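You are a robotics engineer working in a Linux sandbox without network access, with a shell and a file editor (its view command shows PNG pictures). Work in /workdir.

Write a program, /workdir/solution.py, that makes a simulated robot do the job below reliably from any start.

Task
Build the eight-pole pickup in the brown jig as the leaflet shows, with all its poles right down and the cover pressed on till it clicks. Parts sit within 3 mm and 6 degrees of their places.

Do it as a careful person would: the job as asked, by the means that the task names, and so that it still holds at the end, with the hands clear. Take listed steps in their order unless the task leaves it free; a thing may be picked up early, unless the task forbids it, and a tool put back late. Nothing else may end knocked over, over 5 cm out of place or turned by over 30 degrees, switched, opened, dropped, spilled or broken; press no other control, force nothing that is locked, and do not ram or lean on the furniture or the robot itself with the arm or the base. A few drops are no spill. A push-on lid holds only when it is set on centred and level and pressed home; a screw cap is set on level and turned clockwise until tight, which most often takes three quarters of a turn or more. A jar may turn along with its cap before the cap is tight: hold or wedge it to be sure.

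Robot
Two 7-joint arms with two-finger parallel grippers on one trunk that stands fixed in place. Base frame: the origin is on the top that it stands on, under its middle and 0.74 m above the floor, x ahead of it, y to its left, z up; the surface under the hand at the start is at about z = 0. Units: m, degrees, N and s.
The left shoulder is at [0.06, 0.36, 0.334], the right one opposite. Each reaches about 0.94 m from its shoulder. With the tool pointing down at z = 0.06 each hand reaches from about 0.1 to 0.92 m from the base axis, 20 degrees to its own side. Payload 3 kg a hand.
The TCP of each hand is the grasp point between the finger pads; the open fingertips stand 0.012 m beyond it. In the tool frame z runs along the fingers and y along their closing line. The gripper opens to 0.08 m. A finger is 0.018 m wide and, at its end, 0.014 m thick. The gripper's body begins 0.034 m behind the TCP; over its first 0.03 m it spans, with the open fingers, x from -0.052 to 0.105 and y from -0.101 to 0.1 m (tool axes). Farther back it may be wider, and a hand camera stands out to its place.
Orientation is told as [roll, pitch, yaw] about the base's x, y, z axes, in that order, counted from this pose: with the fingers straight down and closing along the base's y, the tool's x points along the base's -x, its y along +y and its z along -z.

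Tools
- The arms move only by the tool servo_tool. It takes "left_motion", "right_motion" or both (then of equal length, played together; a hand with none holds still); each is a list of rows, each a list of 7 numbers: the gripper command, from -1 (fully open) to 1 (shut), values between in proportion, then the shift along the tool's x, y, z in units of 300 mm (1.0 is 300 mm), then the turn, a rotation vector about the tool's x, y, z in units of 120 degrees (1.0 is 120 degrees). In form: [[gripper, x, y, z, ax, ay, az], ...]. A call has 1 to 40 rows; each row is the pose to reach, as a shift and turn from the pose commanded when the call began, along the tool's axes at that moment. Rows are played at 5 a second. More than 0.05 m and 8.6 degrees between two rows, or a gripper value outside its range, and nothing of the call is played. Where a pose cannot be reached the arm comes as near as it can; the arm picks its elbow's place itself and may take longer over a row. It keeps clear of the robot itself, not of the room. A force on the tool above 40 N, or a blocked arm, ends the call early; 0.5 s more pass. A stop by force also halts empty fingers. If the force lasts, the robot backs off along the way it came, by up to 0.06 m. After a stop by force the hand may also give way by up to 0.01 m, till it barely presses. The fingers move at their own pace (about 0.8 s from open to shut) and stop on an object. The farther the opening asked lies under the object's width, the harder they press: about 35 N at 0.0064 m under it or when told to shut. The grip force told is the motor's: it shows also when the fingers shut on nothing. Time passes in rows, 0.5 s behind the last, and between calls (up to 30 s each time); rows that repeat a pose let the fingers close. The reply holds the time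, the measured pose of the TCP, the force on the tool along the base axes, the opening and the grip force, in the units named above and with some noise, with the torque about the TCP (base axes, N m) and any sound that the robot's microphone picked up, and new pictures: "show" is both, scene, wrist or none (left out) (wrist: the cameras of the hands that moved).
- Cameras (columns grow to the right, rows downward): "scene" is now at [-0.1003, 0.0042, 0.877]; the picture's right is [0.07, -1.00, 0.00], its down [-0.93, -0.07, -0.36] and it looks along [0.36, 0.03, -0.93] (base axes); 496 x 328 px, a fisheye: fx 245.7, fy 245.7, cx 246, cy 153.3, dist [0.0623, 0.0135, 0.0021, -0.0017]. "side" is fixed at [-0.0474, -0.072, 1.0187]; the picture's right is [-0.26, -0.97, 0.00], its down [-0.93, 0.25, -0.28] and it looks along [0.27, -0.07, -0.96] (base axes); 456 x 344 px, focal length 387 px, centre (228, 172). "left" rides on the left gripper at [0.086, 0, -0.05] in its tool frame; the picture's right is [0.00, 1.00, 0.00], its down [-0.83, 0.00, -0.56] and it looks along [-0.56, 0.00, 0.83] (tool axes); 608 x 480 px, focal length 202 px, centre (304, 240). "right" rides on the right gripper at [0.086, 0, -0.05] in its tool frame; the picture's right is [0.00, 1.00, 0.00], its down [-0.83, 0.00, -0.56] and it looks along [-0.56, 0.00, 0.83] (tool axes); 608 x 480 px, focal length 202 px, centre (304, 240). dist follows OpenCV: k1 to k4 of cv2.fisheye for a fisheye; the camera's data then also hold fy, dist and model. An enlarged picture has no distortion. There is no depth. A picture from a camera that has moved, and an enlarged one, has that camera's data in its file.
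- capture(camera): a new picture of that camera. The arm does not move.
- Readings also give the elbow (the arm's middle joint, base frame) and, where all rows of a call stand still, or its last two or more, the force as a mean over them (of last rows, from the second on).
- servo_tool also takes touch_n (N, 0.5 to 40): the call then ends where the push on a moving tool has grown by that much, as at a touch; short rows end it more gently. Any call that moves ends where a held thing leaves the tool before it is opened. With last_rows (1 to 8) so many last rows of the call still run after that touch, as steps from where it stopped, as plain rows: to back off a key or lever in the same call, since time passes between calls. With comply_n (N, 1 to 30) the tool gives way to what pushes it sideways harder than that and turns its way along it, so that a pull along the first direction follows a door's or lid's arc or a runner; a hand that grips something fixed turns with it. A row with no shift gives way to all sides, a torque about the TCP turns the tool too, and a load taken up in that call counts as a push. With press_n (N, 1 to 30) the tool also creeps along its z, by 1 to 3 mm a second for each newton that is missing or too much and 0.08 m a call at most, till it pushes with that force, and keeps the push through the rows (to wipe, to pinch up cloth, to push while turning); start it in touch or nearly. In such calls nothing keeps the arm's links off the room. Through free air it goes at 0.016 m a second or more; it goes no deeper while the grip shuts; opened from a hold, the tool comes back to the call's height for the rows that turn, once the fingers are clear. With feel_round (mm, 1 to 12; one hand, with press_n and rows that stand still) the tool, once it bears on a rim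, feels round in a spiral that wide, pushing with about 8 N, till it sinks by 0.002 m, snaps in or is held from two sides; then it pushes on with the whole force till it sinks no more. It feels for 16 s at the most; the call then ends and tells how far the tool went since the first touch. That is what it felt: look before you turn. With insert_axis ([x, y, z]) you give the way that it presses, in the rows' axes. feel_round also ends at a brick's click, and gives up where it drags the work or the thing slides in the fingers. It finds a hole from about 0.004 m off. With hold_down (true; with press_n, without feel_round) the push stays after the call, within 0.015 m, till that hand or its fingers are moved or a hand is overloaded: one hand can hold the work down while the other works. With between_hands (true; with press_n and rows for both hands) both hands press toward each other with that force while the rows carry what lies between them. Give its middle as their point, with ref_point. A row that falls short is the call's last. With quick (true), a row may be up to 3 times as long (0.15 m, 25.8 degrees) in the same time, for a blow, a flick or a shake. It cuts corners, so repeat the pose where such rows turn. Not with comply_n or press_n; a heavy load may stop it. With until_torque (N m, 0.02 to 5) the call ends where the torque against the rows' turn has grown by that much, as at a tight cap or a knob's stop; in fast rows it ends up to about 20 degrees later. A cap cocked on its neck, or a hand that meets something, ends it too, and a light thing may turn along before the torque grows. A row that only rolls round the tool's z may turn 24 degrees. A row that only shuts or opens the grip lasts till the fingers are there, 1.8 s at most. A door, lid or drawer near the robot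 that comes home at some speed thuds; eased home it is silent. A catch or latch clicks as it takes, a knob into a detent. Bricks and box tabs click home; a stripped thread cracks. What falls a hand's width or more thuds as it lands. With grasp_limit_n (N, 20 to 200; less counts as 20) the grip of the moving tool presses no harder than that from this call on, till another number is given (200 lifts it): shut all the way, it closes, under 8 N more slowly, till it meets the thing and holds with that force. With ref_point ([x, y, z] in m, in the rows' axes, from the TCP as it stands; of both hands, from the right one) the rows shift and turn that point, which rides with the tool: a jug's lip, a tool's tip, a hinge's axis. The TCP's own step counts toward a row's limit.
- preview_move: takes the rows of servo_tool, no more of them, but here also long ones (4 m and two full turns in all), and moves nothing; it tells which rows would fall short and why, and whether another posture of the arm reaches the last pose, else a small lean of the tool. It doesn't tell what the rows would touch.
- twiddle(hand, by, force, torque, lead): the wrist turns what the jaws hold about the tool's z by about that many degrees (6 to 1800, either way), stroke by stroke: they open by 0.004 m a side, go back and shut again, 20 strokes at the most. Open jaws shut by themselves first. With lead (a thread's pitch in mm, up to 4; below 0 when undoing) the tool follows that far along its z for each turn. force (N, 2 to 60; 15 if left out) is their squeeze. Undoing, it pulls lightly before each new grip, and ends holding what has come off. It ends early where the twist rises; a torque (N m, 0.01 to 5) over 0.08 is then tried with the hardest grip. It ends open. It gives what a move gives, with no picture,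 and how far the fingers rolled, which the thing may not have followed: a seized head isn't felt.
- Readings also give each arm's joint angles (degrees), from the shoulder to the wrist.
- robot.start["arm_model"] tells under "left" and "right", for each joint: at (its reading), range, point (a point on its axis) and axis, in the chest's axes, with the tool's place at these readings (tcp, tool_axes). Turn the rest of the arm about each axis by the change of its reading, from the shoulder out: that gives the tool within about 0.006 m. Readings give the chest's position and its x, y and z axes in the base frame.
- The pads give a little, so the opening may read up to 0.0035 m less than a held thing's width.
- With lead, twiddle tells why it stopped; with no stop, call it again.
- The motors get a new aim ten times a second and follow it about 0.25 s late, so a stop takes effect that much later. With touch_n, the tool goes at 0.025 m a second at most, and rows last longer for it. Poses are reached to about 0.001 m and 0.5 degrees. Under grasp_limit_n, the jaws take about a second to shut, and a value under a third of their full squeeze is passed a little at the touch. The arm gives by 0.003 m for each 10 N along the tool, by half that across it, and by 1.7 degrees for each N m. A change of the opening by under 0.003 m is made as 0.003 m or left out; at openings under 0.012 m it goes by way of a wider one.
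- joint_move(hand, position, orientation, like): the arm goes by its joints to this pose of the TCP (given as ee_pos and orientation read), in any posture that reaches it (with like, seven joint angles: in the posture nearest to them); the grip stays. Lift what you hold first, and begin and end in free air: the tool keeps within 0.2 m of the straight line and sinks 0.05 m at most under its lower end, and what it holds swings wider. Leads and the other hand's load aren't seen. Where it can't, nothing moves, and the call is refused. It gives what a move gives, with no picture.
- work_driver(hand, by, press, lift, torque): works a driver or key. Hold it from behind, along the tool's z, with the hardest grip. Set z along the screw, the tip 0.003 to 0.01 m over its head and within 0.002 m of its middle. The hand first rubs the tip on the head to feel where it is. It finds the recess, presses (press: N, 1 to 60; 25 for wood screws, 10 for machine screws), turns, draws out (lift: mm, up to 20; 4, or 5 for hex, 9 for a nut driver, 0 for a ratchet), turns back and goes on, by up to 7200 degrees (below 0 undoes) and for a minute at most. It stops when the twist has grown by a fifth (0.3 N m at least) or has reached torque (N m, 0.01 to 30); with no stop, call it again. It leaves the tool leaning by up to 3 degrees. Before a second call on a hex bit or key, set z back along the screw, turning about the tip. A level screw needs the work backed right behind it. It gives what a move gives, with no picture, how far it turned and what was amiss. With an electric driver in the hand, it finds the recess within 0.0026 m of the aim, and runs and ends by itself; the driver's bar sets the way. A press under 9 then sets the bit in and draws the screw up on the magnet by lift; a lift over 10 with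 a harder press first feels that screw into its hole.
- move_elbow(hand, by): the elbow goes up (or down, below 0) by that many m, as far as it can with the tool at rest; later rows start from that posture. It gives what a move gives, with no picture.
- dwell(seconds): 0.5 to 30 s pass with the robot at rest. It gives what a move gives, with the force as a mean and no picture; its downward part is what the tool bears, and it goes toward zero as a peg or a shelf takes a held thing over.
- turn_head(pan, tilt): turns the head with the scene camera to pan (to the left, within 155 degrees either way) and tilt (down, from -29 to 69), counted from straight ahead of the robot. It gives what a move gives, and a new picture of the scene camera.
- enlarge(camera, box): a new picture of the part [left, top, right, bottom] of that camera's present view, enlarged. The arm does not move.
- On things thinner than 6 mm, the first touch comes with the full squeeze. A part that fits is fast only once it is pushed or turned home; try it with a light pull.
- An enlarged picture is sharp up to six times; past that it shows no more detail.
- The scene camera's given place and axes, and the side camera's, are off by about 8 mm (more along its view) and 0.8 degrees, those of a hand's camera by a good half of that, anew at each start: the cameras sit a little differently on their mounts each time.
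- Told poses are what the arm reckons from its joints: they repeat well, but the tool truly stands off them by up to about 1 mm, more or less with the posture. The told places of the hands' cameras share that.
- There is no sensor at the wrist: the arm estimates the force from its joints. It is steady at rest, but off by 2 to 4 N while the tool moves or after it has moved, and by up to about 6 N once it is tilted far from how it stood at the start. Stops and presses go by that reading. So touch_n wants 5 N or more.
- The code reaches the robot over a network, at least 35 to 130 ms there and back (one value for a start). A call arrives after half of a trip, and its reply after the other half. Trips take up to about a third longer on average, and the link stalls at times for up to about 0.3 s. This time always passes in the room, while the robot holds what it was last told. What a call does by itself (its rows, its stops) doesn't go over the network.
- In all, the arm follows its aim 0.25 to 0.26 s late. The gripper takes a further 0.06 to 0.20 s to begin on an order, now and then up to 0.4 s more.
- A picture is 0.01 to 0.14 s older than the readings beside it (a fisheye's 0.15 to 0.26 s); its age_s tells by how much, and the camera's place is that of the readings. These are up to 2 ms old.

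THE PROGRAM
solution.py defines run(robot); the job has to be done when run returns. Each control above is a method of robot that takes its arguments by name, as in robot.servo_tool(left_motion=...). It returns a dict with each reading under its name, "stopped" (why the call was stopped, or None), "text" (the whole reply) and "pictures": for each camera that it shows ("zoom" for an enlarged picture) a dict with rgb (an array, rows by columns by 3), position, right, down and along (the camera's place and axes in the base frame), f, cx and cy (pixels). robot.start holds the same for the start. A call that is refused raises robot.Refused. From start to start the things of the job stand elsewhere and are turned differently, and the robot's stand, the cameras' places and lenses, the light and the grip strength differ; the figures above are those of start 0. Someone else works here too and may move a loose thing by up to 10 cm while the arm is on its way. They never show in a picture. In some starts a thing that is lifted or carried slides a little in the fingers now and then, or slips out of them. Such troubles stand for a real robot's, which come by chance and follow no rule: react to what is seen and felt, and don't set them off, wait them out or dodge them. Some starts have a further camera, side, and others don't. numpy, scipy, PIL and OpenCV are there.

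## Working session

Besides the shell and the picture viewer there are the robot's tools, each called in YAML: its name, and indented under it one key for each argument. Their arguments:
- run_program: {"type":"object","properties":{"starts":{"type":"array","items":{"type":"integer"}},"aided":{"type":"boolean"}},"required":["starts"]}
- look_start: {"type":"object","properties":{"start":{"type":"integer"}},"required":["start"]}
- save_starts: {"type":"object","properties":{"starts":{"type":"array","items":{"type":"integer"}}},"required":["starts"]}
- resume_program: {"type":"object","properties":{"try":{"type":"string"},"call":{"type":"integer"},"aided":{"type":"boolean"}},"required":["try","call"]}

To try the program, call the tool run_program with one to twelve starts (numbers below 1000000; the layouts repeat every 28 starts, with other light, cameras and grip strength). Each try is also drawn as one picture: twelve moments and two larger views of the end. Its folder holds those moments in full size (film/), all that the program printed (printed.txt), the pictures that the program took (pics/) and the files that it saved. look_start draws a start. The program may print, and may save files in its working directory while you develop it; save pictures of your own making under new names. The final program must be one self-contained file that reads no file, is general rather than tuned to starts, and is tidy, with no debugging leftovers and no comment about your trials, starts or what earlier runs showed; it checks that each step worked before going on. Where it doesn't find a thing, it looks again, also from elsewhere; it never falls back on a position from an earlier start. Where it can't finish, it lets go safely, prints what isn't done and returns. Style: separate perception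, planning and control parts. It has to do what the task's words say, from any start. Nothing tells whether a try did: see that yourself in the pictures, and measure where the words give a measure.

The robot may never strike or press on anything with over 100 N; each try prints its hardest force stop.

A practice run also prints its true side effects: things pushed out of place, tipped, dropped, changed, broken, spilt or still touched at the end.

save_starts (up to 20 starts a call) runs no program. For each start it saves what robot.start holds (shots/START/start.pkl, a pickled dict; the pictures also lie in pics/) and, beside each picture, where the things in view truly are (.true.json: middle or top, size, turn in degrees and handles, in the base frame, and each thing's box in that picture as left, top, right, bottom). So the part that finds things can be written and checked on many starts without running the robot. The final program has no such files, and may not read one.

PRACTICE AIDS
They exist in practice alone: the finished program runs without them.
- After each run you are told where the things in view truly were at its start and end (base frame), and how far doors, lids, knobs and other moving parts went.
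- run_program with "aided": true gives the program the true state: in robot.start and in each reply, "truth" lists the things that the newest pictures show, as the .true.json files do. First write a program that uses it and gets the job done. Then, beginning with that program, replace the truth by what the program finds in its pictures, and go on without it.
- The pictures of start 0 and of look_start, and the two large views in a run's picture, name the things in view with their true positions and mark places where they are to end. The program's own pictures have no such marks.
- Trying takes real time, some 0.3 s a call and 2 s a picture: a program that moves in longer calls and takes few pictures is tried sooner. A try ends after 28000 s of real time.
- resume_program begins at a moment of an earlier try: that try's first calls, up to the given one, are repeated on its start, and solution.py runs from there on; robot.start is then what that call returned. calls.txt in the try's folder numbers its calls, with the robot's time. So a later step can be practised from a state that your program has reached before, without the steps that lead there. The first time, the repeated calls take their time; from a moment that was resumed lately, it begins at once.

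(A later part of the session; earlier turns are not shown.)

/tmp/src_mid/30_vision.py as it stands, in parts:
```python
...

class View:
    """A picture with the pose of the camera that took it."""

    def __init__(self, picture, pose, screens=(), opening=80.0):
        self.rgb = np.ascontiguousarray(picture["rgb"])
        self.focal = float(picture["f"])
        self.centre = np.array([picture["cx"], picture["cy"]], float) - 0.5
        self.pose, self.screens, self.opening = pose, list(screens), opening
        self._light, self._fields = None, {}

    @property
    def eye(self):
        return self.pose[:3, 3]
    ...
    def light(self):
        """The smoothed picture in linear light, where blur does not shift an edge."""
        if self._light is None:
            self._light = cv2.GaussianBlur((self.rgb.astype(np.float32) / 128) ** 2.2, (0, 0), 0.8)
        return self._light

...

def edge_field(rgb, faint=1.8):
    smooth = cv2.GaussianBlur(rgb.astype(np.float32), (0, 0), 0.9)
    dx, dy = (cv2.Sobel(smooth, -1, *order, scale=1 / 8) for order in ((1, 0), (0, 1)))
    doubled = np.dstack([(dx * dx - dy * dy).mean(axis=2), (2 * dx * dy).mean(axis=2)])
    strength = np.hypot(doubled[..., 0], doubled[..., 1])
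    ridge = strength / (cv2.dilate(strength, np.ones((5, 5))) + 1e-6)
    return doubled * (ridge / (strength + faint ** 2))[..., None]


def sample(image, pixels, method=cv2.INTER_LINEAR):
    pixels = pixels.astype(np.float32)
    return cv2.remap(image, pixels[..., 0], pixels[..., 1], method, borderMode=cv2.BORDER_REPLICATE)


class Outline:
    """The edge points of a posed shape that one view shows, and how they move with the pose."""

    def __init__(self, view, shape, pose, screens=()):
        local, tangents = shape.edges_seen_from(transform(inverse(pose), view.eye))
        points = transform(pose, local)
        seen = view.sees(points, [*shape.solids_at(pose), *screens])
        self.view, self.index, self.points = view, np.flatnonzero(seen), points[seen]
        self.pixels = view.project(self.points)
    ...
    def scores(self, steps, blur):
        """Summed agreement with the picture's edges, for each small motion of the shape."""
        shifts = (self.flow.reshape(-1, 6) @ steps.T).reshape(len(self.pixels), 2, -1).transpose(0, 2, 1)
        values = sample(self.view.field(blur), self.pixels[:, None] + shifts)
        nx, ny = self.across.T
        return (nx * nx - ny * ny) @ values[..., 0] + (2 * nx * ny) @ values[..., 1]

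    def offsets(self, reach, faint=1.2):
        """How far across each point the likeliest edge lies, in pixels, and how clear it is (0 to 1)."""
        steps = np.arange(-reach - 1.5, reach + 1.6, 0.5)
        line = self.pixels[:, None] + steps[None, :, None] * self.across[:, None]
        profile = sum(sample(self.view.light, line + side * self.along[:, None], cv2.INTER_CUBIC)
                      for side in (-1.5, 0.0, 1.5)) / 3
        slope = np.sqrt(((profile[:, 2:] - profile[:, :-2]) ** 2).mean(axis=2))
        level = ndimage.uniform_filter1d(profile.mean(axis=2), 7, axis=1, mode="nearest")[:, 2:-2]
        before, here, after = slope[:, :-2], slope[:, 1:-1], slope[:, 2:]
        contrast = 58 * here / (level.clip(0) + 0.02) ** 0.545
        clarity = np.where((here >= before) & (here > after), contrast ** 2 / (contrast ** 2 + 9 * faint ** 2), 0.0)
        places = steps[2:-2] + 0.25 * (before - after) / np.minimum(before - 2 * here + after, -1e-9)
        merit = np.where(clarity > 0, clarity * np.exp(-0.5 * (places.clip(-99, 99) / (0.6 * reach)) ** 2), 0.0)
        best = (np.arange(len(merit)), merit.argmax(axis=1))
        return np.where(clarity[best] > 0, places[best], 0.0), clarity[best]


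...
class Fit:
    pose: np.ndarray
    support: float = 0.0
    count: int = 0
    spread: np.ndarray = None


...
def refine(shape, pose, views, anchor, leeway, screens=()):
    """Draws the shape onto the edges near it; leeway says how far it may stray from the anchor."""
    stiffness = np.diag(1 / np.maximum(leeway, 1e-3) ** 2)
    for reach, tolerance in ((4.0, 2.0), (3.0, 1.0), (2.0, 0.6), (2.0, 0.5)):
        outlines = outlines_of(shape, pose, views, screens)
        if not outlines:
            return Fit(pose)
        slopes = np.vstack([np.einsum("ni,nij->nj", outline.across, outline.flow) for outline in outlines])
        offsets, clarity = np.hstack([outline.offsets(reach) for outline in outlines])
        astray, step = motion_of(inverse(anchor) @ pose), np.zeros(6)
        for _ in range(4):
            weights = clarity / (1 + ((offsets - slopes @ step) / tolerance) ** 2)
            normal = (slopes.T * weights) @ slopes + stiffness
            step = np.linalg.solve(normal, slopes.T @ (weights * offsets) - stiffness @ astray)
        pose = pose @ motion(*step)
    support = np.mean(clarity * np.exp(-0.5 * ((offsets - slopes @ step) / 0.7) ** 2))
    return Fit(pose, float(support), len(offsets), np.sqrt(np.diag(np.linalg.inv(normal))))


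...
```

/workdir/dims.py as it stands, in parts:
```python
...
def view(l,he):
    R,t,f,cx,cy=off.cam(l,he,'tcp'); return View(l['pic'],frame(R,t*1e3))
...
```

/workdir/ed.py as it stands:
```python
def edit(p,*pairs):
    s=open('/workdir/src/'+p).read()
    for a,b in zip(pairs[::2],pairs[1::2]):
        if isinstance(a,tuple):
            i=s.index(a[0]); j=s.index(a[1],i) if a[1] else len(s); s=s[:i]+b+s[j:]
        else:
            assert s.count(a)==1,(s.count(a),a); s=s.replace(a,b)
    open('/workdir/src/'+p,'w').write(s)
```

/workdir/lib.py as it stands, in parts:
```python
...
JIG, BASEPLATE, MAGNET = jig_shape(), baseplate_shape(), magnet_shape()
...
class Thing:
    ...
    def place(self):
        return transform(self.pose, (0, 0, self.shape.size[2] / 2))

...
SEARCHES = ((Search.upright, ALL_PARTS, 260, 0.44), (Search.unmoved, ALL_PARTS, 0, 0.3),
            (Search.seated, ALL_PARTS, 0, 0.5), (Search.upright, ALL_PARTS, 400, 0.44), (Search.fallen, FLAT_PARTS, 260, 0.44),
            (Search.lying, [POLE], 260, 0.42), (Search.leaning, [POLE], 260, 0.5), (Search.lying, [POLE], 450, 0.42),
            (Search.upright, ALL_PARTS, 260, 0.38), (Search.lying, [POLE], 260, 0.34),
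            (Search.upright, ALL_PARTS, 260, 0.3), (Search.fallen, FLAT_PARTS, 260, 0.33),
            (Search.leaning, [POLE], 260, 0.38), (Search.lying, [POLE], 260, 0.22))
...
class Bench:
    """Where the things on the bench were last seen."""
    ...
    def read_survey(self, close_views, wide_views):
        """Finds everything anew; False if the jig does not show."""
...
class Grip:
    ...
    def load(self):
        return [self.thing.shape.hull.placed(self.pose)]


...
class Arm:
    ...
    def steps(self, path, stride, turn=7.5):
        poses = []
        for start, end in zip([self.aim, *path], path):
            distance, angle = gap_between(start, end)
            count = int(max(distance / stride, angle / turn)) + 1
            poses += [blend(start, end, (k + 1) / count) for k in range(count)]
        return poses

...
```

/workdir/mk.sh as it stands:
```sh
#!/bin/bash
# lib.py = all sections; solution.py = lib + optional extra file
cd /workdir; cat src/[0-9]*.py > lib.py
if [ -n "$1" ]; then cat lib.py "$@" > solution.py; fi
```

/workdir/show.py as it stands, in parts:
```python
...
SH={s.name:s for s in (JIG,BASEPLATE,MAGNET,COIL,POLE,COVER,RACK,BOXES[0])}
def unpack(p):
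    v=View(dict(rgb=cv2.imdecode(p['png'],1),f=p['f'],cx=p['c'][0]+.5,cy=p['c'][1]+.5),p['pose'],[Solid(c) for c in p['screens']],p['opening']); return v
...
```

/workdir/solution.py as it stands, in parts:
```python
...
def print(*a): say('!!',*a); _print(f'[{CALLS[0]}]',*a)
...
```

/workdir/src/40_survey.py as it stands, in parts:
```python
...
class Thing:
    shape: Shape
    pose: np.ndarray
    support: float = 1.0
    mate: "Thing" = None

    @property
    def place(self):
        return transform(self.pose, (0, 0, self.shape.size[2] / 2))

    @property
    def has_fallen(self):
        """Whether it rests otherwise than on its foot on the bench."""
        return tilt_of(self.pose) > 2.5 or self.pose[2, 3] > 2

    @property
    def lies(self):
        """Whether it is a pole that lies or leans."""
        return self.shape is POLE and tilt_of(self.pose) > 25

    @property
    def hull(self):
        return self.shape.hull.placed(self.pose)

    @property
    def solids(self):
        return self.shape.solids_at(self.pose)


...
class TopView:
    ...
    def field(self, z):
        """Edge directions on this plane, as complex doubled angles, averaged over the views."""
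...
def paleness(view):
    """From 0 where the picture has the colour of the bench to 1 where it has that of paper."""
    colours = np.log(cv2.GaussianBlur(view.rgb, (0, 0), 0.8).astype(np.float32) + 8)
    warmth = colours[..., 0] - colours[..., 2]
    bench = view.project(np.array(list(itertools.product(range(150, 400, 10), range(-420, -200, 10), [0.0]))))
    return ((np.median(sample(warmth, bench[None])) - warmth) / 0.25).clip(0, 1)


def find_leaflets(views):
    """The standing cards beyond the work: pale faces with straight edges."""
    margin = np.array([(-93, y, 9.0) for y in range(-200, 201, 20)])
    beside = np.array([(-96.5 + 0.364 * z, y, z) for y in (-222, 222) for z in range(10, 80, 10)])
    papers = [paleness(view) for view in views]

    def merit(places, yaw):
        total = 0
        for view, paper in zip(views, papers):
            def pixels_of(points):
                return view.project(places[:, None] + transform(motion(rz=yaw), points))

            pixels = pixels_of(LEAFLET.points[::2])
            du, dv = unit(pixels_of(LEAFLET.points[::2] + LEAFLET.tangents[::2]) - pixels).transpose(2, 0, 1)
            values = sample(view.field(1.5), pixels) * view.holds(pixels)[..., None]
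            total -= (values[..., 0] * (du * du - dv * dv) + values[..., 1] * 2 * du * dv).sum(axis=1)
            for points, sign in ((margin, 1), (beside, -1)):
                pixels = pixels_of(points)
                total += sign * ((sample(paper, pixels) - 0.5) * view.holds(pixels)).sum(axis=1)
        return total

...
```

```bash
cd /workdir && sed -n 281,548p src/60_planning.py
```

```text
    return [(cost + ((pitch - 4) / 18) ** 2 + (offset / 18) ** 2, ground @ tool_pose(offset, 0, tip_to_tool(pitch)[1], 0, pitch))
            for pitch in (0, 10, -10, 20, -20, 30, -27, 40, -33) for offset in handling.offsets for cost, ground in grounds]


def holds_on_lying_pole(to_stand):
    """Steep holds near one end let a pole be stood up; any hold that spans it will do to lay it elsewhere."""
    def hold(along, skew, pitch, aside=0.0):
        ahead, above = tip_to_tool(pitch)
        return inverse(LYING_POLE) @ motion(along, rz=skew) @ tool_pose(ahead + aside, 0, 0.8 + above, 0, pitch)

    if to_stand:
        return [(cost, hold(8, 180 * (pitch < 0), pitch)) for cost, pitch in ((0, 47), (0.5, 50), (1, 43), (3, -26))]
    pitches = (0, 15, -15, 30, -27)
    across = [((pitch / 18) ** 2 + abs(along) / 8, hold(along, 0, pitch)) for pitch in pitches for along in (0, 6, -6, 10, -10)]
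    endwise = [(1.5 + (pitch / 18) ** 2 + abs(aside) / 8, hold(0, 90, pitch, aside))
               for pitch in pitches for aside in ((0, 6.5, -6.5) if abs(pitch) < 20 else (0,))]
    askew = [(4 + (pitch / 18) ** 2 + abs(aside) / 2, hold(0, skew, pitch, aside - tip_to_tool(pitch)[0]))
             for pitch in (0, 10, -10) for skew in (18, -18, 36, -36, 54, -54, 72, -72) for aside in (0, 3, -3)]
    holds = across + endwise + askew
    return holds + [(cost + 2, inverse(LYING_POLE) @ raised(LYING_POLE @ hold, 1.6)) for cost, hold in holds]


def holds_on_leaning_pole(lean):
    """Holds from above, across the upper half."""
    places = itertools.product((19, 14), (7, 4), (0, 5, -5), (0, 180), (0, 15, -15, 30, -27)) if lean < 78 else ()
    return [(8 / depth + abs(aside) / 5 + (pitch / 18) ** 2,
             motion(z=height, ry=-lean) @ tool_pose(aside, 0, 0, turn, pitch) @ motion(z=depth - FINGERTIP))
            for height, depth, aside, turn, pitch in places]


def likenesses(shape, pose):
    """The poses in which a part is the same as in this one."""
    if Thing(shape, pose).lies:
        return [motion(*transform(pose, (0, 0, 12)), rz=np.degrees(np.arctan2(y, x))) @ motion(ry=np.degrees(np.arccos(z)))
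                @ motion(z=-12) for x, y, z in (pose[:3, 2], -pose[:3, 2])]
    return [pose @ motion(rz=turn) for turn in range(0, 360, 15 if shape is POLE else 180)]


def nearest_likeness(shape, pose, other):
    return min(likenesses(shape, pose), key=lambda likeness: gap_between(likeness, other)[1])


def levelled(tool, foot):
    """The tool turned towards upright about a part's foot, as far as the part still rights itself when let go."""
    yaw, pitch = station_of(tool)[3:5]
    pitch += np.clip(np.clip(pitch, -31, 45) - pitch, -13, 13)
    turned_tool = tool_pose(*foot, yaw, pitch) @ inverse(frame(tool[:3, :3], foot)) @ tool
    return hovering(raised(turned_tool, gap_between(tool, turned_tool)[1] / 12), 1.1)


def lowest_release(room, shape, tool):
    """The least lift over this pose at which the fingers have room to open, and their opening."""
    for lift in np.arange(0, HANDLING[shape].drop + 1.1, 0.5):
        for opening in shape.size[1] + np.array([7.0, 4.5]):
            if room.admits(raised(tool, lift), opening):
                return lift, opening
    return None, None


class Planner:
    """Chooses the next move towards getting a part into its seat."""

    def __init__(self, bench, arms):
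        self.bench, self.arms = bench, arms
        self.reach = {hand: Reach(arm.linkage, bench) for hand, arm in arms.items()}
        self.hand, self.tried = "left", []

    def forget_refusals(self):
        for reach in self.reach.values():
            reach.refused.clear()

    def stance(self, hand, tool, room, openings):
        """The stance with the first of these openings that there is room for, or None."""
        for rank, opening in enumerate(openings):
            if room.admits(tool, opening):
                strain, posture = self.reach[hand].best(tool)
                return None if posture is None else Stance(tool, opening, strain + rank, posture)
        return None

    def releases(self, hand, shape, hold, goal, room, seated):
        """The part's poses and the stances that let it go at the goal, or as high over a seat as it may be."""
        for pose in likenesses(shape, goal):
            tool = raised(pose @ hold, HANDLING[shape].drop) if seated else levelled(pose @ hold, pose[:3, 3])
            stance = self.stance(hand, tool, room, width_in(shape, hold) + np.array([7.0, 4.5]))
            if stance:
                yield pose, stance

    def ways_to_take(self, thing, goal, room, limit):
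        """Effort, hand, hold and stances of each way that costs less than the limit; the plainest first."""
        choices = [(cost + 2.5 * (hand != self.hand), hand, hold) for cost, hold in holds_on(thing, goal) for hand in HANDS]
        poses = likenesses(thing.shape, thing.pose)
        for effort, hand, hold in sorted(choices, key=lambda choice: choice[0]):
            if effort >= limit():
                return
            openings = width_in(thing.shape, hold) + np.array([11.0, 7.0, 4.5])
            stances = [self.stance(hand, pose @ hold, room, openings) for pose in poses]
            stances = [stance for stance in stances if stance and effort + stance.cost < limit()]
            if stances:
                yield effort, hand, hold, stances

    def can_take(self, thing, goal, room, limit):
        return any(self.ways_to_take(thing, goal, room, lambda: limit))

    def transfer(self, thing, goal, room, limit, seat=None):
        """The best way to carry a part to the goal at less than this cost, or None."""
        best = None
        for effort, hand, hold, starts in self.ways_to_take(thing, goal, room, lambda: best.cost if best else limit):
            for (pose, end), start in itertools.product(self.releases(hand, thing.shape, hold, goal, room, bool(seat)), starts):
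                way = np.linalg.norm(start.posture - end.posture) + np.linalg.norm(start.posture - self.arms[hand].joints) / 2
                cost = effort + start.cost + end.cost + way / 300 + self.reluctance(start.tool)
                if cost < (best.cost if best else limit):
                    best = Move(hand, thing, hold, start, end, pose, cost, seat)
        return best

    def reluctance(self, tool):
        """A cost on what has been tried before."""
        return 1.5 * sum(np.all(np.array(gap_between(tool, other)) < (5, 8)) for other in self.tried)

    def is_handy(self, shape, pose, room):
        """Whether a part that lies so can be taken plainly, with room to spare."""
        tip, opening = HANDLING[shape].tips[0], shape.size[1] + 13
        tools = (pose @ motion(rz=turn) @ tool_pose(offset, 0, tip + tip_to_tool(pitch)[1], 0, pitch)
                 for pitch in (0, 20) for offset in (0, 16, -16) for turn in (0, 180))
        return any(room.admits(tool, opening) and min(self.reach[hand].best(tool)[0] for hand in HANDS) < 5
                   for tool in tools)

    def free_spots(self, thing, origin, room, shunned=()):
        """Poses on the open bench for this part, the roomy ones near the origin first."""
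        (_, low), (_, high) = self.bench.area(200)
        spots = [motion(x, y, rz=yaw) for x in range(120, 420, 20) for y in np.arange(low, high, 20)
                 for yaw in ((0,) if thing.shape is POLE else (0, 45, 90, 135))]
        spine = np.linspace(-0.5, 0.5, 5)[:, None] * (thing.shape.size[0] - thing.shape.size[1], 0, 0) + 3 * UP
        points = np.array([transform(spot, spine) for spot in spots])
        gaps = [solid.distance(points).min(axis=1) for solid in [*room.solids, *shunned]]
        space = np.min(gaps, axis=0) - thing.shape.size[1] / 2
        costs = np.linalg.norm(points[:, 2] - origin, axis=1) / 8 - np.minimum(space, 35)
        return [spots[k] for k in np.argsort(costs) if space[k] > 15]

    def relay(self, thing, seat):
        """A move to a spot from which the part can go into its seat."""
        room, moves = Room(self.bench, [thing]), []
        if not self.can_take(thing, seat.pose, room, 18):
            return None
        for spot in self.free_spots(thing, (thing.place + seat.pose[:3, 3]) / 2, room)[:120:2]:
            onward = self.transfer(Thing(thing.shape, spot), seat.pose, room, 8, seat)
            move = onward and self.transfer(thing, spot, room, min([30, *(move.cost for move in moves)]) - onward.cost)
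            if move:
                move.cost += onward.cost
                moves.append(move)
            if len(moves) > 2:
                break
        return moves[-1] if moves else None

    def set_aside(self, thing, shunned=()):
        """A move that sets a part on its foot on the open bench; a lying pole may first have to be laid elsewhere."""
        room = Room(self.bench, [thing])
        spots = self.free_spots(thing, thing.place, room, shunned)
        handy = (spot for spot in spots[:120:2] if thing.shape is POLE or self.is_handy(thing.shape, spot, room))
        move = self.first_transfer(thing, handy, room)
        if move or not thing.lies:
            return move
        beds = ((spot @ motion(rz=yaw) @ LYING_POLE, spot) for spot in spots[:120:2] for yaw in range(0, 180, 30))
        return self.first_transfer(thing, (bed for bed, spot in beds if self.transfer(Thing(POLE, bed), spot, room, 9)), room)

    def first_transfer(self, thing, goals, room):
        """The best way to one of the first goals that the part can be carried to."""
        moves = []
        for goal in goals:
            if not self.can_take(thing, goal, room, 16):
                break
            move = self.transfer(thing, goal, room, moves[-1].cost if moves else 22)
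            moves += [move] if move else moves[-1:]
            if len(moves) > 5:
                break
        return moves[-1] if moves else None

    def places_for(self, move, grip):
        """Moves that end with a held part on the open bench."""
        shape, hold = grip.thing.shape, inverse(grip.pose)
        room, thing = Room(self.bench), Thing(shape, self.arms[move.hand].pose @ inverse(hold))
        for spot in self.free_spots(thing, thing.place, room)[:120:2]:
            goal = spot @ LYING_POLE if Thing(shape, move.goal).lies else spot
            for pose, end in self.releases(move.hand, shape, hold, goal, room, False):
                if end.cost < 8:
                    yield Move(move.hand, move.thing, hold, move.start, end, pose, end.cost)
                    break

    def presses(self, thing, room):
        """Cost, hand, hold and stance of each way to put the fingertips on a part's back; the best first."""
        (height, opening), found = HANDLING[thing.shape].back, []
        for hand, side, skew, pitch, aside in itertools.product(
                HANDS, (90, -90), (0, 20, -20), (0, -12, 15, -22, 30, -28, 42), (0, 4, -4)):
            along, above = tip_to_tool(pitch)
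            hold = motion(rz=side + skew) @ tool_pose(along + aside, 0, height + above, 0, pitch)
            stance = None if skew and aside else self.stance(hand, thing.pose @ hold, room, [opening])
            if stance:
                effort = 2.5 * (hand != self.hand) + (pitch / 15) ** 2 + abs(aside) / 3 + abs(skew) / 8
                found.append((effort + stance.cost + self.reluctance(stance.tool), hand, hold, stance))
        return sorted(found, key=lambda press: press[0])

    def drag(self, thing, room):
        """A move that draws a part along the bench by its back, to where it can be taken."""
        starts = self.presses(thing, room)[:24] if thing.shape is not POLE and not thing.has_fallen else []
        for poses in self.slides(thing, room) if starts else ():
            for cost, hand, hold, start in starts:
                end = self.stance(hand, poses[-1] @ hold, room, [start.opening])
                if end and all(room.admits(pose @ hold, start.opening, 0) for pose in poses[:-1]):
                    return Move(hand, thing, hold, start, end, poses[-1], cost + end.cost, drags=True)
        return None

    def slides(self, thing, room):
        """Free ways along the bench after most of which the part is handy; the shortest first."""
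        steps = [(far * np.cos(way), far * np.sin(way), turn) for far in (14, 24, 36, 50, 66, 84)
                 for way in np.radians(range(0, 360, 30)) for turn in (0, 25, -25, 50, -50, 75, -75)]
        snug = room.gap(thing.hull, 3.0) - 0.5
        for x, y, turn in sorted(steps, key=lambda step: np.hypot(*step[:2]) + 0.5 * abs(step[2])):
            poses = [shifted(thing.pose @ motion(rz=share * turn), (share * x, share * y, 0))
                     for share in (0.12, 0.25, 0.4, 0.55, 0.75, 1.0)]
            if (all(room.gap(thing.shape.hull.placed(pose), 3.0) >= snug for pose in poses[::-1])
                    and all(self.is_handy(thing.shape, pose, room) for pose in poses[-2:])):
                yield poses

    def unblock(self, thing):
        """A move of a loose neighbour that keeps this part from being taken or dragged."""
        zone = Solid.prism(ring(120, *thing.place[:2]), 0, 60)
        others = [other for other in self.bench.loose if other is not thing and other.hull.separation(zone) < 0]
        others = sorted(others, key=lambda other: other.hull.separation(thing.hull))[:4]
        for group in [*([other] for other in others), others[:2], others] if others else ():
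            room = Room(self.bench, [thing, *group])
            if self.can_take(thing, thing.pose, room, 12) or self.drag(thing, room):
                for other in group:
                    move = self.set_aside(other, [zone]) or self.drag(other, Room(self.bench, [other]))
                    if move:
                        return move
        return None

    def direct(self, things, seats, limit):
        best = None
        for seat in seats:
            for thing in things:
                room = Room(self.bench, [thing])
                best = self.transfer(thing, seat.pose, room, best.cost - 0.7 if best else limit, seat) or best
            if best:
                break
        return best

    def next_move(self, shape):
        """What has fallen onto something is cleared away first; then the part goes in, directly or not."""
        here = self.arms[self.hand].pose[:3, 3]
        loose = sorted(self.bench.loose, key=lambda thing: np.linalg.norm(thing.place - here))
        heaped = sorted((thing for thing in loose if thing.has_fallen and thing.hull.high[2] > 11.5),
                        key=lambda thing: -thing.place[2])
        wanted = [thing for thing in loose if thing.shape is shape]
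        seats = [seat for seat in self.bench.open_seats(shape) if not any(map(seat.holds, wanted))]
        ready = [thing for thing in wanted if seats and not thing.has_fallen]

        def moves():
            yield from map(self.set_aside, heaped)
            yield self.direct(ready, seats[:1], 3)
            yield self.direct(ready, seats[:2], 9)
            for thing in ready:
                yield self.relay(thing, seats[0])
                yield self.drag(thing, Room(self.bench, [thing]))
            yield self.direct(ready, seats, 25)
            yield from (self.set_aside(thing) for thing in wanted if thing.has_fallen and thing not in heaped)
            yield from map(self.unblock, wanted)

        return next(filter(None, moves()), None)
```

```bash
cd /workdir && cat t_sv3.py show.py; echo ------; cat t_sv4.py; echo -----; cat q2.py; echo ----; cat q4.py; echo ----; cat t_pl2.py; free -m
```

```text
# replay logged surveys
import sys,time,lay,glob,re
from show import *
KEY=dict(baseplate='brass',magnet='flat',coil='wound',pole='steel',cover='cream')
for d in sys.argv[1:]:
    d,*idx=d.split(':'); E=[e for e in load(d) if e['tag']=='survey']; e=E[int(idx[0]) if idx else 0]; T=lay.things(int(d.split('start')[1])%28)
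    b=Bench(); t0=time.time()
    if e['built']: b.jig=Thing(JIG,e['jig']); b.built=[Thing(SH[n],p) for n,p in e['built']]
    b.read_survey([unpack(p) for p in e['close']],[unpack(p) for p in e['wide']])
    err=lambda th:min([np.linalg.norm(np.array(t['centre'][:2])*1e3-th.place[:2]) for t in T if KEY[th.shape.name] in t['name']])
    print(d,' '.join(f"{t.shape.name[:3]}{'L' if t.has_fallen else ''}{t.support:.2f}/{err(t):.0f}" for t in b.loose),'| miss',[s.name for s,_ in PARTS if b.missing(s)],[f'{t.shape.name}{t.support:.2f}' for t in b.fixtures],f'{time.time()-t0:.0f}s',flush=True)
# show.py run_dir call[:index] ...   overlays of logged fits
import sys,pickle,off
from lib import *
np.set_printoptions(suppress=True,precision=2,linewidth=200)
SH={s.name:s for s in (JIG,BASEPLATE,MAGNET,COIL,POLE,COVER,RACK,BOXES[0])}
def unpack(p):
    v=View(dict(rgb=cv2.imdecode(p['png'],1),f=p['f'],cx=p['c'][0]+.5,cy=p['c'][1]+.5),p['pose'],[Solid(c) for c in p['screens']],p['opening']); return v
def shape_of(e):
    if not e.get('obj'): return SH[e['shape']]
    s=Shape(e['shape'],SH[e['shape']].size); s.points,s.tangents=e['obj']; return s
def load(d): return pickle.load(open(d+'/log.pkl','rb'))
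def overlay(v,items,text=''):
    im=v.rgb[:,:,::-1].copy()
    for shape,pose,screens,col in items:
        for u in Outline(v,shape,pose,screens).pixels: cv2.circle(im,(int(u[0]*16),int(u[1]*16)),12,col,-1,cv2.LINE_AA,4)
    cv2.putText(im,text,(4,16),0,.5,(0,255,255),1); return im
if __name__=='__main__':
    ims=[]
    for a in sys.argv[1:]:
        if '/' in a: L=load(a); continue
        plain=a.endswith('p'); a=a.rstrip('p'); c,*i=a.split(':'); E=[e for e in L if e['call']==int(c) and e['tag']!='survey']
        if i: E=[E[int(i[0])]]
        v=unpack(E[0]['views'][0])
        ims.append(overlay(v,[] if plain else [(shape_of(e),e['fit'],[Solid(c) for c in e['screens']],col) for e,col in zip(E,[(0,255,0),(255,0,255),(255,255,0),(0,0,255)]*9)],f'{c} '+' '.join(f"{e['shape']} {e['support']:.2f}" for e in E)))
    cv2.imwrite('v/a.png',off.tile(ims,min(3 if len(ims)!=4 else 2,len(ims))))
------
# full survey on drop scenes; caches the benches
from ds import *
import time,sys,os
os.makedirs('benches',exist_ok=True)
def save(n,b):
    pickle.dump(dict(jig=b.jig.pose,built=[(t.shape.name,t.pose) for t in b.built],loose=[(t.shape.name,t.pose) for t in b.loose],fixtures=[(t.shape.size,t.pose) for t in b.fixtures],leaflets=[t.pose for t in b.leaflets],guitar=[s.corners for s in b.guitar]),open(f'benches/{n}.pkl','wb'))
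for c in pickle.load(open('drops.pkl','rb')):
    if sys.argv[1:] and not any(s in c['n'] for s in sys.argv[1:]): continue
    b=bench_of(c['e']); T=[{**t,'shape':SH[t['shape']]} for t in c['T']]; t0=time.time()
    b.loose=[Thing(t['shape'],motion(*t['c'][:2],0,rz=t['yaw'])) for t in T if t['tilt']<2 and abs(t['c'][2]-t['shape'].size[2]/2)<1.5 and np.linalg.norm(t['c'][:2]-b.jig.place[:2])>45]
    b.read_survey([unpack(p) for p in c['e']['close']],[unpack(p) for p in c['e']['wide']]); save(c['n'],b)
    out=[]; hit=set()
    for f in b.loose:
        ds=[np.linalg.norm(t['c']-f.place) if t['shape'] is f.shape else 999 for t in T]; k=int(np.argmin(ds))
        if ds[k]<7: hit.add(k)
        if f.has_fallen or ds[k]>2.5 or f.support<0.44: out.append(f"{f.shape.name[:3]}{'X' if ds[k]>=7 else ''}{f.support:.2f}/{ds[k]:.0f}/t{tilt_of(f.pose):.0f}")
    miss=[f"{t['shape'].name[:3]}{t['c'].round().astype(int).tolist()}t{t['tilt']}" for k,t in enumerate(T) if k not in hit and all(np.linalg.norm(x.place-t['c'])>4 for x in b.built)]
    print(c['n'],' '.join(out),'| MISS' if miss else '',*miss,len(b.fixtures),f'{time.time()-t0:.0f}s',flush=True)
-----
import sys,off
from show import *
L=[e for e in load(sys.argv[1]) if e['tag']=='survey']; e=L[int(sys.argv[2])]
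V=[unpack(p) for p in e['wide']]
top=TopView(V,(-160,-300),(200,200),1.0)
ims=[]
for v in V:
    im=top.picture(v,0)[:,:,::-1].copy()
    for x in range(-150,200,50): cv2.line(im,(0,x+160),(499,x+160),(0,255,0) if x==0 else (90,90,90),1)
    for y in range(-300,200,50): cv2.line(im,(y+300,0),(y+300,359),(0,255,0) if y==0 else (90,90,90),1)
    ims.append(im)
cv2.imwrite('v/a.png',off.tile(ims,2))
----
from t_pl2 import *
import off
ims=[]
for n,xy in (('37a',(374,-193)),('46a',(374,-220)),('36a',(332,-172)),('28b',(485,-91))):
    b,P=planner(n); th=min(b.loose,key=lambda t:np.linalg.norm(t.place[:2]-xy)); b.loose=[t for t in b.loose if t is th or not t.has_fallen]
    room=Room(b,[th]); im=np.full((450,450,3),255,np.uint8)
    px=lambda p:((p[:,1::-1]-np.array(xy)[::-1])*-3+225).round().astype(np.int32)
    for s in sorted(room.solids,key=lambda s:s.high[2]):
        g=int(max(30,220-5*s.high[2])); cv2.fillConvexPoly(im,cv2.convexHull(px(s.corners)),(g,g,g))
    cv2.polylines(im,[cv2.convexHull(px(th.hull.corners))],True,(0,0,255),2); cv2.putText(im,n,(4,16),0,.5,(255,0,0),1); ims.append(im)
    goal=motion(200,-200)@(LYING_POLE if th.shape is POLE else np.eye(4)); R=[]
    for c,h in holds_on(th,goal):
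        for p in likenesses(th.shape,th.pose):
            t=p@h; sp=room.spare(t,width_in(th.shape,h)+4.5,rise=25.,enough=3); st=min(P.reach[k].best(t)[0] for k in HANDS)
            R.append((round(sp,1),round(st,1),round(c,1),station_of(t).round().tolist()))
    print(n,len(R),'reachable best room',sorted([r for r in R if r[1]<18],reverse=True)[:3],'\n  roomy',sorted([r for r in R if r[0]>=0],key=lambda r:r[1])[:2])
cv2.imwrite('v/a.png',off.tile(ims,4))
----
import pickle,sys,time
from lib import *
np.set_printoptions(suppress=True,precision=0,linewidth=200)
SH={s.name:s for s,_ in PARTS}
def bench(n):
    d=pickle.load(open(f'benches/{n}.pkl','rb')); b=Bench()
    b.jig=Thing(JIG,d['jig']); b.loose=[Thing(SH[n],p) for n,p in d['loose']]; b.built=[Thing(SH[n],p) for n,p in d['built']]
    for t in b.built:
        if t.shape is POLE: t.mate=min((c for c in b.built if c.shape is COIL),key=lambda c:abs(transform(inverse(c.pose),t.place)[1]))
        else: t.mate=b.jig if t.shape is BASEPLATE else b.built[0]
    b.fixtures=[Thing([s for s in (RACK,*BOXES) if (s.size==z).all()][0],p) for z,p in d['fixtures']]
    b.leaflets=[Thing(LEAFLET,p) for p in d['leaflets']]; b.guitar=[Solid(c) for c in d['guitar']]
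    return b
class FakeArm:
    def __init__(s,st,h): s.linkage=Linkage(st,h); s.pose=tool_pose(300,-100 if h=='left' else -500,330); s.joints=s.linkage.postures(s.pose)[0]
def planner(n):
    st=pickle.load(open(f'shots/{int(n[:2])%28}/start.pkl','rb')); b=bench(n); A={h:FakeArm(st,h) for h in HANDS}; P=Planner(b,A)
    for h,a in A.items(): a.joints=P.reach[h].best(a.pose)[1]
    return b,P
def show(m):
    if not m: return 'NONE'
    s,e=station_of(m.start.tool),station_of(m.end.tool)
    return f"{m.hand[0].upper()}{m.cost:.0f} w{width_in(m.thing.shape,m.hold):.0f}+{m.start.opening-width_in(m.thing.shape,m.hold):.0f} p{s[4]:.0f}r{s[5]:.0f}>p{e[4]:.0f}{'L' if Thing(m.thing.shape,m.goal).lies else ''}"
if __name__=='__main__':
  for n in sys.argv[1:]:
    b,P=planner(n); out=[]
    for th in [t for t in b.loose if t.has_fallen and (t.shape is not POLE or n[-1]!='b')]:
        keep=b.loose; b.loose=[t for t in keep if t is th or not t.has_fallen]; t0=time.time(); m=P.set_aside(th); b.loose=keep
        out.append(f"{th.shape.name[:3]}{th.place.round().astype(int).tolist()}t{tilt_of(th.pose):.0f} {show(m)} {time.time()-t0:.0f}s")
    print(n,' | '.join(out),flush=True)
               total        used        free      shared  buff/cache   available
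Mem:            3984         311        3724          13         144        3673
Swap:              0           0           0
```

```bash
cd /workdir && ./mk.sh && cp lib.py solution.py && cat > t_mem.py <<'E'
import sys,time,resource,tracemalloc
from show import *
d,idx=sys.argv[1].split(':'); E=[e for e in load(d) if e['tag']=='survey']; e=E[int(idx)]; del E
rss=lambda:resource.getrusage(resource.RUSAGE_SELF).ru_maxrss//1024
print('loaded',rss())
b=Bench(); t0=time.time()
if e['built']: b.jig=Thing(JIG,e['jig']); b.built=[Thing(SH[n],p) for n,p in e['built']]
C,W=[unpack(p) for p in e['close']],[unpack(p) for p in e['wide']]
print([v.rgb.shape for v in C],rss())
import lib
def w(n):
    f=getattr(Search,n)
    def g(*a):
        t=time.time(); r=f(*a); print(n,a[1].name,a[2:],f'{time.time()-t:.1f}s',rss(),flush=True); return r
    return g
G={getattr(Search,n):w(n) for n in ('upright','unmoved','seated','fallen','leaning','lying')}
lib.SEARCHES=[(G[s[0]],*s[1:]) for s in SEARCHES]
b.read_survey(C,W); print('done',rss(),round(time.time()-t0),[(t.shape.name,*t.place.round().tolist(),round(t.support,2)) for t in b.loose])
E
./py t_mem.py runs/027_start62:1
```

```text
loaded 156
[(1440, 1824, 3), (1440, 2432, 3), (1440, 1824, 3), (1440, 1824, 3)] 156
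upright cover (1, 260) 1.1s 466
upright baseplate (1, 260) 3.6s 466
upright coil (2, 260) 2.2s 466
upright magnet (1, 260) 1.3s 495
upright pole (8, 260) 1.6s 498
unmoved baseplate (1, 0) 0.0s 498
seated baseplate (1, 0) 0.3s 498
upright baseplate (1, 400) 3.4s 498
fallen baseplate (1, 260) 14.3s 822
done 822 43 [('cover', 353.0, -76.0, 8.0, 0.76), ('coil', 448.0, -84.0, 6.0, 0.66), ('coil', 274.0, -325.0, 6.0, 0.63), ('magnet', 170.0, -179.0, 3.0, 0.58), ('pole', 227.0, -222.0, 12.0, 0.68), ('pole', 367.0, -300.0, 12.0, 0.68), ('pole', 375.0, -169.0, 12.0, 0.67), ('pole', 360.0, -15.0, 12.0, 0.65), ('pole', 390.0, -348.0, 12.0, 0.62), ('pole', 458.0, -360.0, 12.0, 0.59), ('pole', 90.0, -223.0, 12.0, 0.53), ('pole', 141.0, -34.0, 12.0, 0.48), ('baseplate', 263.0, -178.0, 16.0, 0.69)]
```

run_program:
  starts: [100,101]

```text
start 100: the program ran to its end; ended at 399 s after 339 calls; force stops 0; side effects: none; picture: runs/028_start100/film.png
truly, at the start (base frame, m): brass baseplate middle [0.204, -0.053, 0.009], turned 32.0 degrees; flat ceramic magnet middle [0.3, -0.396, 0.003], turned -21.0 degrees; wound copper coil middle [0.096, -0.21, 0.006], turned 22.0 degrees; wound copper coil middle [0.374, -0.407, 0.006], turned 106.0 degrees; steel pole piece middle [0.387, -0.298, 0.012], turned -49.0 degrees; steel pole piece middle [0.461, -0.083, 0.012], turned 167.0 degrees; steel pole piece middle [0.374, -0.195, 0.012], turned -25.0 degrees; steel pole piece middle [0.302, -0.304, 0.012], turned -140.0 degrees; steel pole piece middle [0.25, -0.258, 0.012], turned -12.0 degrees; steel pole piece middle [0.219, -0.182, 0.012], turned 118.0 degrees; steel pole piece middle [0.374, -0.131, 0.012], turned -163.0 degrees; steel pole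 piece middle [0.169, -0.182, 0.012], turned -135.0 degrees; cream pickup cover middle [0.331, -0.06, 0.008], turned -21.0 degrees; pickup leaflet middle [0.582, -0.166, 0.133], turned -90.0 degrees; boxed pickup middle [0.225, -0.46, 0.018], turned 0.0 degrees; boxed tuner set middle [0.3, -0.575, 0.017], turned -90.0 degrees
truly, at the end (base frame, m): brass baseplate middle [0.326, -0.196, 0.023], turned 90.0 degrees; flat ceramic magnet middle [0.326, -0.196, 0.019], turned 90.0 degrees; wound copper coil middle [0.338, -0.196, 0.028], turned -90.0 degrees; wound copper coil middle [0.314, -0.196, 0.028], turned -90.0 degrees; steel pole piece middle [0.338, -0.186, 0.028], turned -49.0 degrees; steel pole piece middle [0.338, -0.205, 0.028], turned 152.0 degrees; steel pole piece middle [0.313, -0.168, 0.028], turned -26.0 degrees; steel pole piece middle [0.338, -0.168, 0.028], turned -125.0 degrees; steel pole piece middle [0.314, -0.225, 0.028], turned -8.0 degrees; steel pole piece middle [0.313, -0.206, 0.028], turned 118.0 degrees; steel pole piece middle [0.314, -0.187, 0.028], turned -162.0 degrees; steel pole piece middle [0.338, -0.225, 0.028], turned -121.0 degrees; cream pickup cover middle [0.326, -0.196, 0.029], turned -90.0 degrees; pickup leaflet middle [0.582, -0.166, 0.133], turned -90.0 degrees; brown shipping carton back top flap middle [0.204, -0.78, 0.011], turned to 0.0 degrees (shut 90.0, open 0.0); boxed bridge middle [0.3, -0.82, 0.014], turned -90.0 degrees
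truly, parts that move: brown shipping carton back top flap turns from 90 (shut) to 0 (open) degrees: 0 at the start, 0 to 0 on the way, 0 at the end; brown shipping carton left top flap turns from 90 (shut) to 0 (open) degrees: 0 at the start, 0 to 0 on the way, 0 at the end; brown shipping carton left wall turns from 90 (shut) to 0 (open) degrees: 2 at the start, 2 to 2 on the way, 2 at the end; brown shipping carton left bottom flap turns from 90 (shut) to 0 (open) degrees: 0 at the start, 0 to 0 on the way, 0 at the end
The pickup is built.

start 101: the program ran to its end; ended at 534 s after 487 calls; force stops 0; side effects: none; picture: runs/028_start101/film.png
truly, at the start (base frame, m): brass baseplate middle [0.237, -0.213, 0.009], turned 54.0 degrees; flat ceramic magnet middle [0.193, -0.381, 0.003], turned -49.0 degrees; wound copper coil middle [0.125, -0.156, 0.006], turned 109.0 degrees; wound copper coil middle [0.438, -0.143, 0.006], turned -124.0 degrees; steel pole piece middle [0.364, -0.296, 0.012], turned -16.0 degrees; steel pole piece middle [0.381, -0.141, 0.012], turned 31.0 degrees; steel pole piece middle [0.371, -0.214, 0.012], turned 123.0 degrees; steel pole piece middle [0.303, -0.369, 0.012], turned 164.0 degrees; steel pole piece middle [0.372, -0.25, 0.012], turned -27.0 degrees; steel pole piece middle [0.311, -0.301, 0.012], turned -129.0 degrees; cream pickup cover middle [0.294, -0.033, 0.008], turned 0.0 degrees; pickup leaflet middle [0.588, -0.145, 0.133], turned -91.0 degrees; carton leaflet middle [0.504, -0.72, 0.133], turned -90.0 degrees; boxed tuner set middle [0.3, -0.575, 0.017], turned -90.0 degrees; boxed pickup middle [0.225, -0.46, 0.018], turned 0.0 degrees; boxed knob set middle [0.3, -0.7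, 0.015], turned -90.0 degrees
truly, at the end (base frame, m): brass baseplate middle [0.326, -0.196, 0.023], turned 90.0 degrees; flat ceramic magnet middle [0.326, -0.196, 0.019], turned 90.0 degrees; wound copper coil middle [0.314, -0.196, 0.028], turned 90.0 degrees; wound copper coil middle [0.337, -0.196, 0.028], turned -90.0 degrees; steel pole piece middle [0.338, -0.168, 0.028], turned -17.0 degrees; steel pole piece middle [0.338, -0.206, 0.028], turned -89.0 degrees; steel pole piece middle [0.313, -0.187, 0.028], turned 30.0 degrees; steel pole piece middle [0.314, -0.168, 0.028], turned 123.0 degrees; steel pole piece middle [0.338, -0.225, 0.028], turned 164.0 degrees; steel pole piece middle [0.314, -0.206, 0.028], turned -26.0 degrees; steel pole piece middle [0.338, -0.187, 0.028], turned -97.0 degrees; steel pole piece middle [0.314, -0.225, 0.028], turned -129.0 degrees; cream pickup cover middle [0.326, -0.196, 0.029], turned -90.0 degrees; pickup leaflet middle [0.588, -0.145, 0.133], turned -91.0 degrees; brown shipping carton back top flap middle [0.204, -0.78, 0.011], turned to 0.0 degrees (shut 90.0, open 0.0); boxed bridge middle [0.3, -0.82, 0.014], turned -90.0 degrees
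truly, parts that move: brown shipping carton left top flap turns from 90 (shut) to 0 (open) degrees: 0 at the start, 0 to 0 on the way, 0 at the end; brown shipping carton back top flap turns from 90 (shut) to 0 (open) degrees: 0 at the start, 0 to 0 on the way, 0 at the end
Setback: no magnet is found where it can be taken.
Setback: no magnet is found where it can be taken.
The pickup is built.
```

```bash
cd /workdir && cat > e1.py <<'E'
from ed import edit
edit('30_vision.py',
'''        self._light, self._fields = None, {}

    @property
    def eye''','''
    @property
    def eye''',
('    @property\n    def light(self):','def edge_field'),
'''    def window(self, pixels, margin):
        """The part of the picture round these pixels, and the pixels counted from its corner."""
        flat, size = pixels.reshape(-1, 2), np.array(self.rgb.shape[1::-1])
        low = np.clip(flat.min(axis=0) - margin, 0, size - 8).astype(int)
        high = np.clip(flat.max(axis=0) + margin, low + 8, size).astype(int)
        return self.rgb[low[1]:high[1], low[0]:high[0]], pixels - low

    def light_at(self, pixels):
        """The smoothed colours in linear light, where blur does not shift an edge."""
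        rgb, pixels = self.window(pixels, 8)
        return sample(cv2.GaussianBlur(cv2.LUT(rgb, LINEAR_LIGHT), (0, 0), 0.8), pixels, cv2.INTER_CUBIC)

    def edges_at(self, pixels, blur):
        rgb, pixels = self.window(pixels, 8 + 3 * blur)
        return sample(edge_field(rgb, blur), pixels)


''',
'''def edge_field(rgb, faint=1.8):
''','''def edge_field(rgb, blur=0.0, faint=1.8):
    """Edge directions as doubled angles, of length near one on any clear edge."""
''',
'''    return doubled * (ridge / (strength + faint ** 2))[..., None]
''','''    field = doubled * (ridge / (strength + faint ** 2))[..., None]
    return cv2.GaussianBlur(field, (0, 0), blur) if blur else field
''',
'''class View:
''','''LINEAR_LIGHT = np.float32((np.arange(256) / 128) ** 2.2)


class View:
''',
'sample(self.view.field(blur), self.pixels[:, None] + shifts)','self.view.edges_at(self.pixels[:, None] + shifts, blur)',
'''        profile = sum(sample(self.view.light, line + side * self.along[:, None], cv2.INTER_CUBIC)
                      for side in (-1.5, 0.0, 1.5)) / 3
''','''        lines = np.hstack([line + side * self.along[:, None] for side in (-1.5, 0.0, 1.5)])
        profile = self.view.light_at(lines).reshape(len(line), 3, len(steps), 3).mean(axis=1)
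''',
'''    count: int = 0
    spread: np.ndarray = None
''','''    count: int = 0
''',
', len(offsets), np.sqrt(np.diag(np.linalg.inv(normal))))',', len(offsets))')
edit('40_survey.py',
'''    papers = [paleness(view) for view in views]
''','''    papers, fields = [paleness(view) for view in views], [edge_field(view.rgb, 1.5) for view in views]
''',
'for view, paper in zip(views, papers):','for view, paper, field in zip(views, papers, fields):',
'sample(view.field(1.5), pixels)','sample(field, pixels)')
E
PYTHONPATH=/workdir python3 e1.py && grep -n "\.light\|\.field(\|spread" src/*.py | head; ./mk.sh && ./py t_mem.py runs/027_start62:1
```

```text
src/10_geometry.py:222:            spread = np.arccos(min(1.0, radius / max(np.linalg.norm(toward), 1e-6)))
src/10_geometry.py:223:            for turn in (bearing - spread, bearing + spread):
src/30_vision.py:106:        profile = self.view.light_at(lines).reshape(len(line), 3, len(steps), 3).mean(axis=1)
src/40_survey.py:125:            field = ndimage.gaussian_filter(self.field(z), 0.8) * (z > relief + 2)
src/40_survey.py:248:    scores = np.array([(z > relief + 3) * sum(cv2.filter2D(part(top.field(z)), -1, part(kernel)) for part in (np.real, np.imag))
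loaded 157
[(1440, 1824, 3), (1440, 2432, 3), (1440, 1824, 3), (1440, 1824, 3)] 157
upright cover (1, 260) 2.0s 209
upright baseplate (1, 260) 6.2s 209
upright coil (2, 260) 4.0s 209
upright magnet (1, 260) 1.9s 245
upright pole (8, 260) 2.8s 247
unmoved baseplate (1, 0) 0.0s 247
seated baseplate (1, 0) 0.4s 247
upright baseplate (1, 400) 6.0s 247
fallen baseplate (1, 260) 39.0s 546
done 546 85 [('cover', 353.0, -76.0, 8.0, 0.76), ('coil', 448.0, -84.0, 6.0, 0.66), ('coil', 274.0, -325.0, 6.0, 0.63), ('magnet', 170.0, -179.0, 3.0, 0.58), ('pole', 227.0, -222.0, 12.0, 0.68), ('pole', 367.0, -300.0, 12.0, 0.67), ('pole', 375.0, -169.0, 12.0, 0.67), ('pole', 360.0, -15.0, 12.0, 0.65), ('pole', 390.0, -348.0, 12.0, 0.62), ('pole', 458.0, -360.0, 12.0, 0.59), ('pole', 90.0, -223.0, 12.0, 0.53), ('pole', 141.0, -34.0, 12.0, 0.48), ('baseplate', 263.0, -178.0, 16.0, 0.69)]
```

```bash
cd /workdir && cat > e1.py <<'E'
from ed import edit
edit('30_vision.py',
('    def window(self, pixels, margin):','def edge_field'),
'''    def window(self, pixels, margin):
        """The part of the picture round these pixels, and its corner."""
        size = np.array(self.rgb.shape[1::-1])
        low = np.clip(pixels.min(axis=0) - margin, 0, size - 8).astype(int)
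        high = np.clip(pixels.max(axis=0) + margin, low + 8, size).astype(int)
        return self.rgb[low[1]:high[1], low[0]:high[0]], low


''',
('        shifts = (self.flow.reshape(-1, 6) @ steps.T)','    def offsets'),
'''        rgb, corner = self.view.window(self.pixels, (np.abs(self.flow) @ np.abs(steps).max(axis=0)).max() + 3 * blur + 6)
        field, (nx, ny) = edge_field(rgb, blur), np.float32(self.across.T)
        flow = np.float32(np.dstack([self.flow, self.pixels - corner]))
        scores = []
        for batch in np.array_split(np.float32(np.c_[steps, np.ones(len(steps))]), 1 + len(steps) // 2000):
            values = sample(field, np.dstack([flow[:, 0] @ batch.T, flow[:, 1] @ batch.T]))
            scores.append((nx * nx - ny * ny) @ values[..., 0] + (2 * nx * ny) @ values[..., 1])
        return np.concatenate(scores)

''',
('        line = self.pixels[:, None] + steps','        slope = np.sqrt'),
'''        rgb, corner = self.view.window(self.pixels, reach + 10)
        light = cv2.GaussianBlur(cv2.LUT(rgb, LINEAR_LIGHT), (0, 0), 0.8)
        line = self.pixels[:, None] - corner + steps[None, :, None] * self.across[:, None]
        profile = sum(sample(light, line + side * self.along[:, None], cv2.INTER_CUBIC) for side in (-1.5, 0.0, 1.5)) / 3
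''',
'''LINEAR_LIGHT = np.float32((np.arange(256) / 128) ** 2.2)
''','''LINEAR_LIGHT = np.float32((np.arange(256) / 128) ** 2.2)  # in linear light, blur does not shift an edge
''',
('def sample(image','class Outline'),
'''def sample(image, pixels, method=cv2.INTER_LINEAR):
    return cv2.remap(image, np.ascontiguousarray(pixels, np.float32), None, method, borderMode=cv2.BORDER_REPLICATE)


''')
E
PYTHONPATH=/workdir python3 e1.py; ./mk.sh && ./py -m cProfile -s tottime t_mem.py runs/027_start62:1 | cut -c1-200 | head -36
```

```text
loaded 159
[(1440, 1824, 3), (1440, 2432, 3), (1440, 1824, 3), (1440, 1824, 3)] 159
upright cover (1, 260) 4.0s 215
upright baseplate (1, 260) 7.1s 215
upright coil (2, 260) 2.8s 215
upright magnet (1, 260) 2.4s 249
upright pole (8, 260) 3.8s 251
unmoved baseplate (1, 0) 0.0s 251
seated baseplate (1, 0) 0.5s 251
upright baseplate (1, 400) 6.8s 251
fallen baseplate (1, 260) 24.5s 251
done 251 82 [('cover', 353.0, -76.0, 8.0, 0.76), ('coil', 448.0, -84.0, 6.0, 0.66), ('coil', 274.0, -325.0, 6.0, 0.63), ('magnet', 170.0, -179.0, 3.0, 0.58), ('pole', 227.0, -222.0, 12.0, 0.68), ('pol
         8728460 function calls (8711902 primitive calls) in 82.793 seconds

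   Ordered by: internal time

   ncalls  tottime  percall  cumtime  percall filename:lineno(function)
   755660   14.577    0.000   14.577    0.000 {method 'reduce' of 'numpy.ufunc' objects}
       11   10.152    0.923   17.717    1.611 lib.py:732(likely_poses)
    25225    6.813    0.000    6.813    0.000 {remap}
    75558    5.450    0.000   11.098    0.000 lib.py:161(hides)
    36432    4.991    0.000    5.032    0.000 lib.py:459(project)
     8006    3.667    0.000   17.063    0.002 lib.py:531(offsets)
     9432    2.563    0.000    2.563    0.000 {GaussianBlur}
      639    2.167    0.003    6.870    0.011 lib.py:520(scores)
   127803    2.017    0.000    5.171    0.000 lib.py:157(may_hide)
      779    1.758    0.002    6.254    0.008 lib.py:489(edge_field)
     9080    1.755    0.000   19.319    0.002 lib.py:467(sees)
     8940    1.487    0.000   27.746    0.003 lib.py:507(__init__)
      528    1.218    0.002    4.736    0.009 lib.py:961(pixels_of)
    32024    1.181    0.000    6.013    0.000 lib.py:537(<genexpr>)
     8006    1.002    0.000    1.002    0.000 {LUT}
       33    0.870    0.026    8.538    0.259 lib.py:958(merit)
      523    0.856    0.002   45.808    0.088 lib.py:579(refine)
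   184442    0.847    0.000    0.847    0.000 _methods.py:98(_clip)
     8940    0.703    0.000    1.483    0.000 numeric.py:1556(cross)
```

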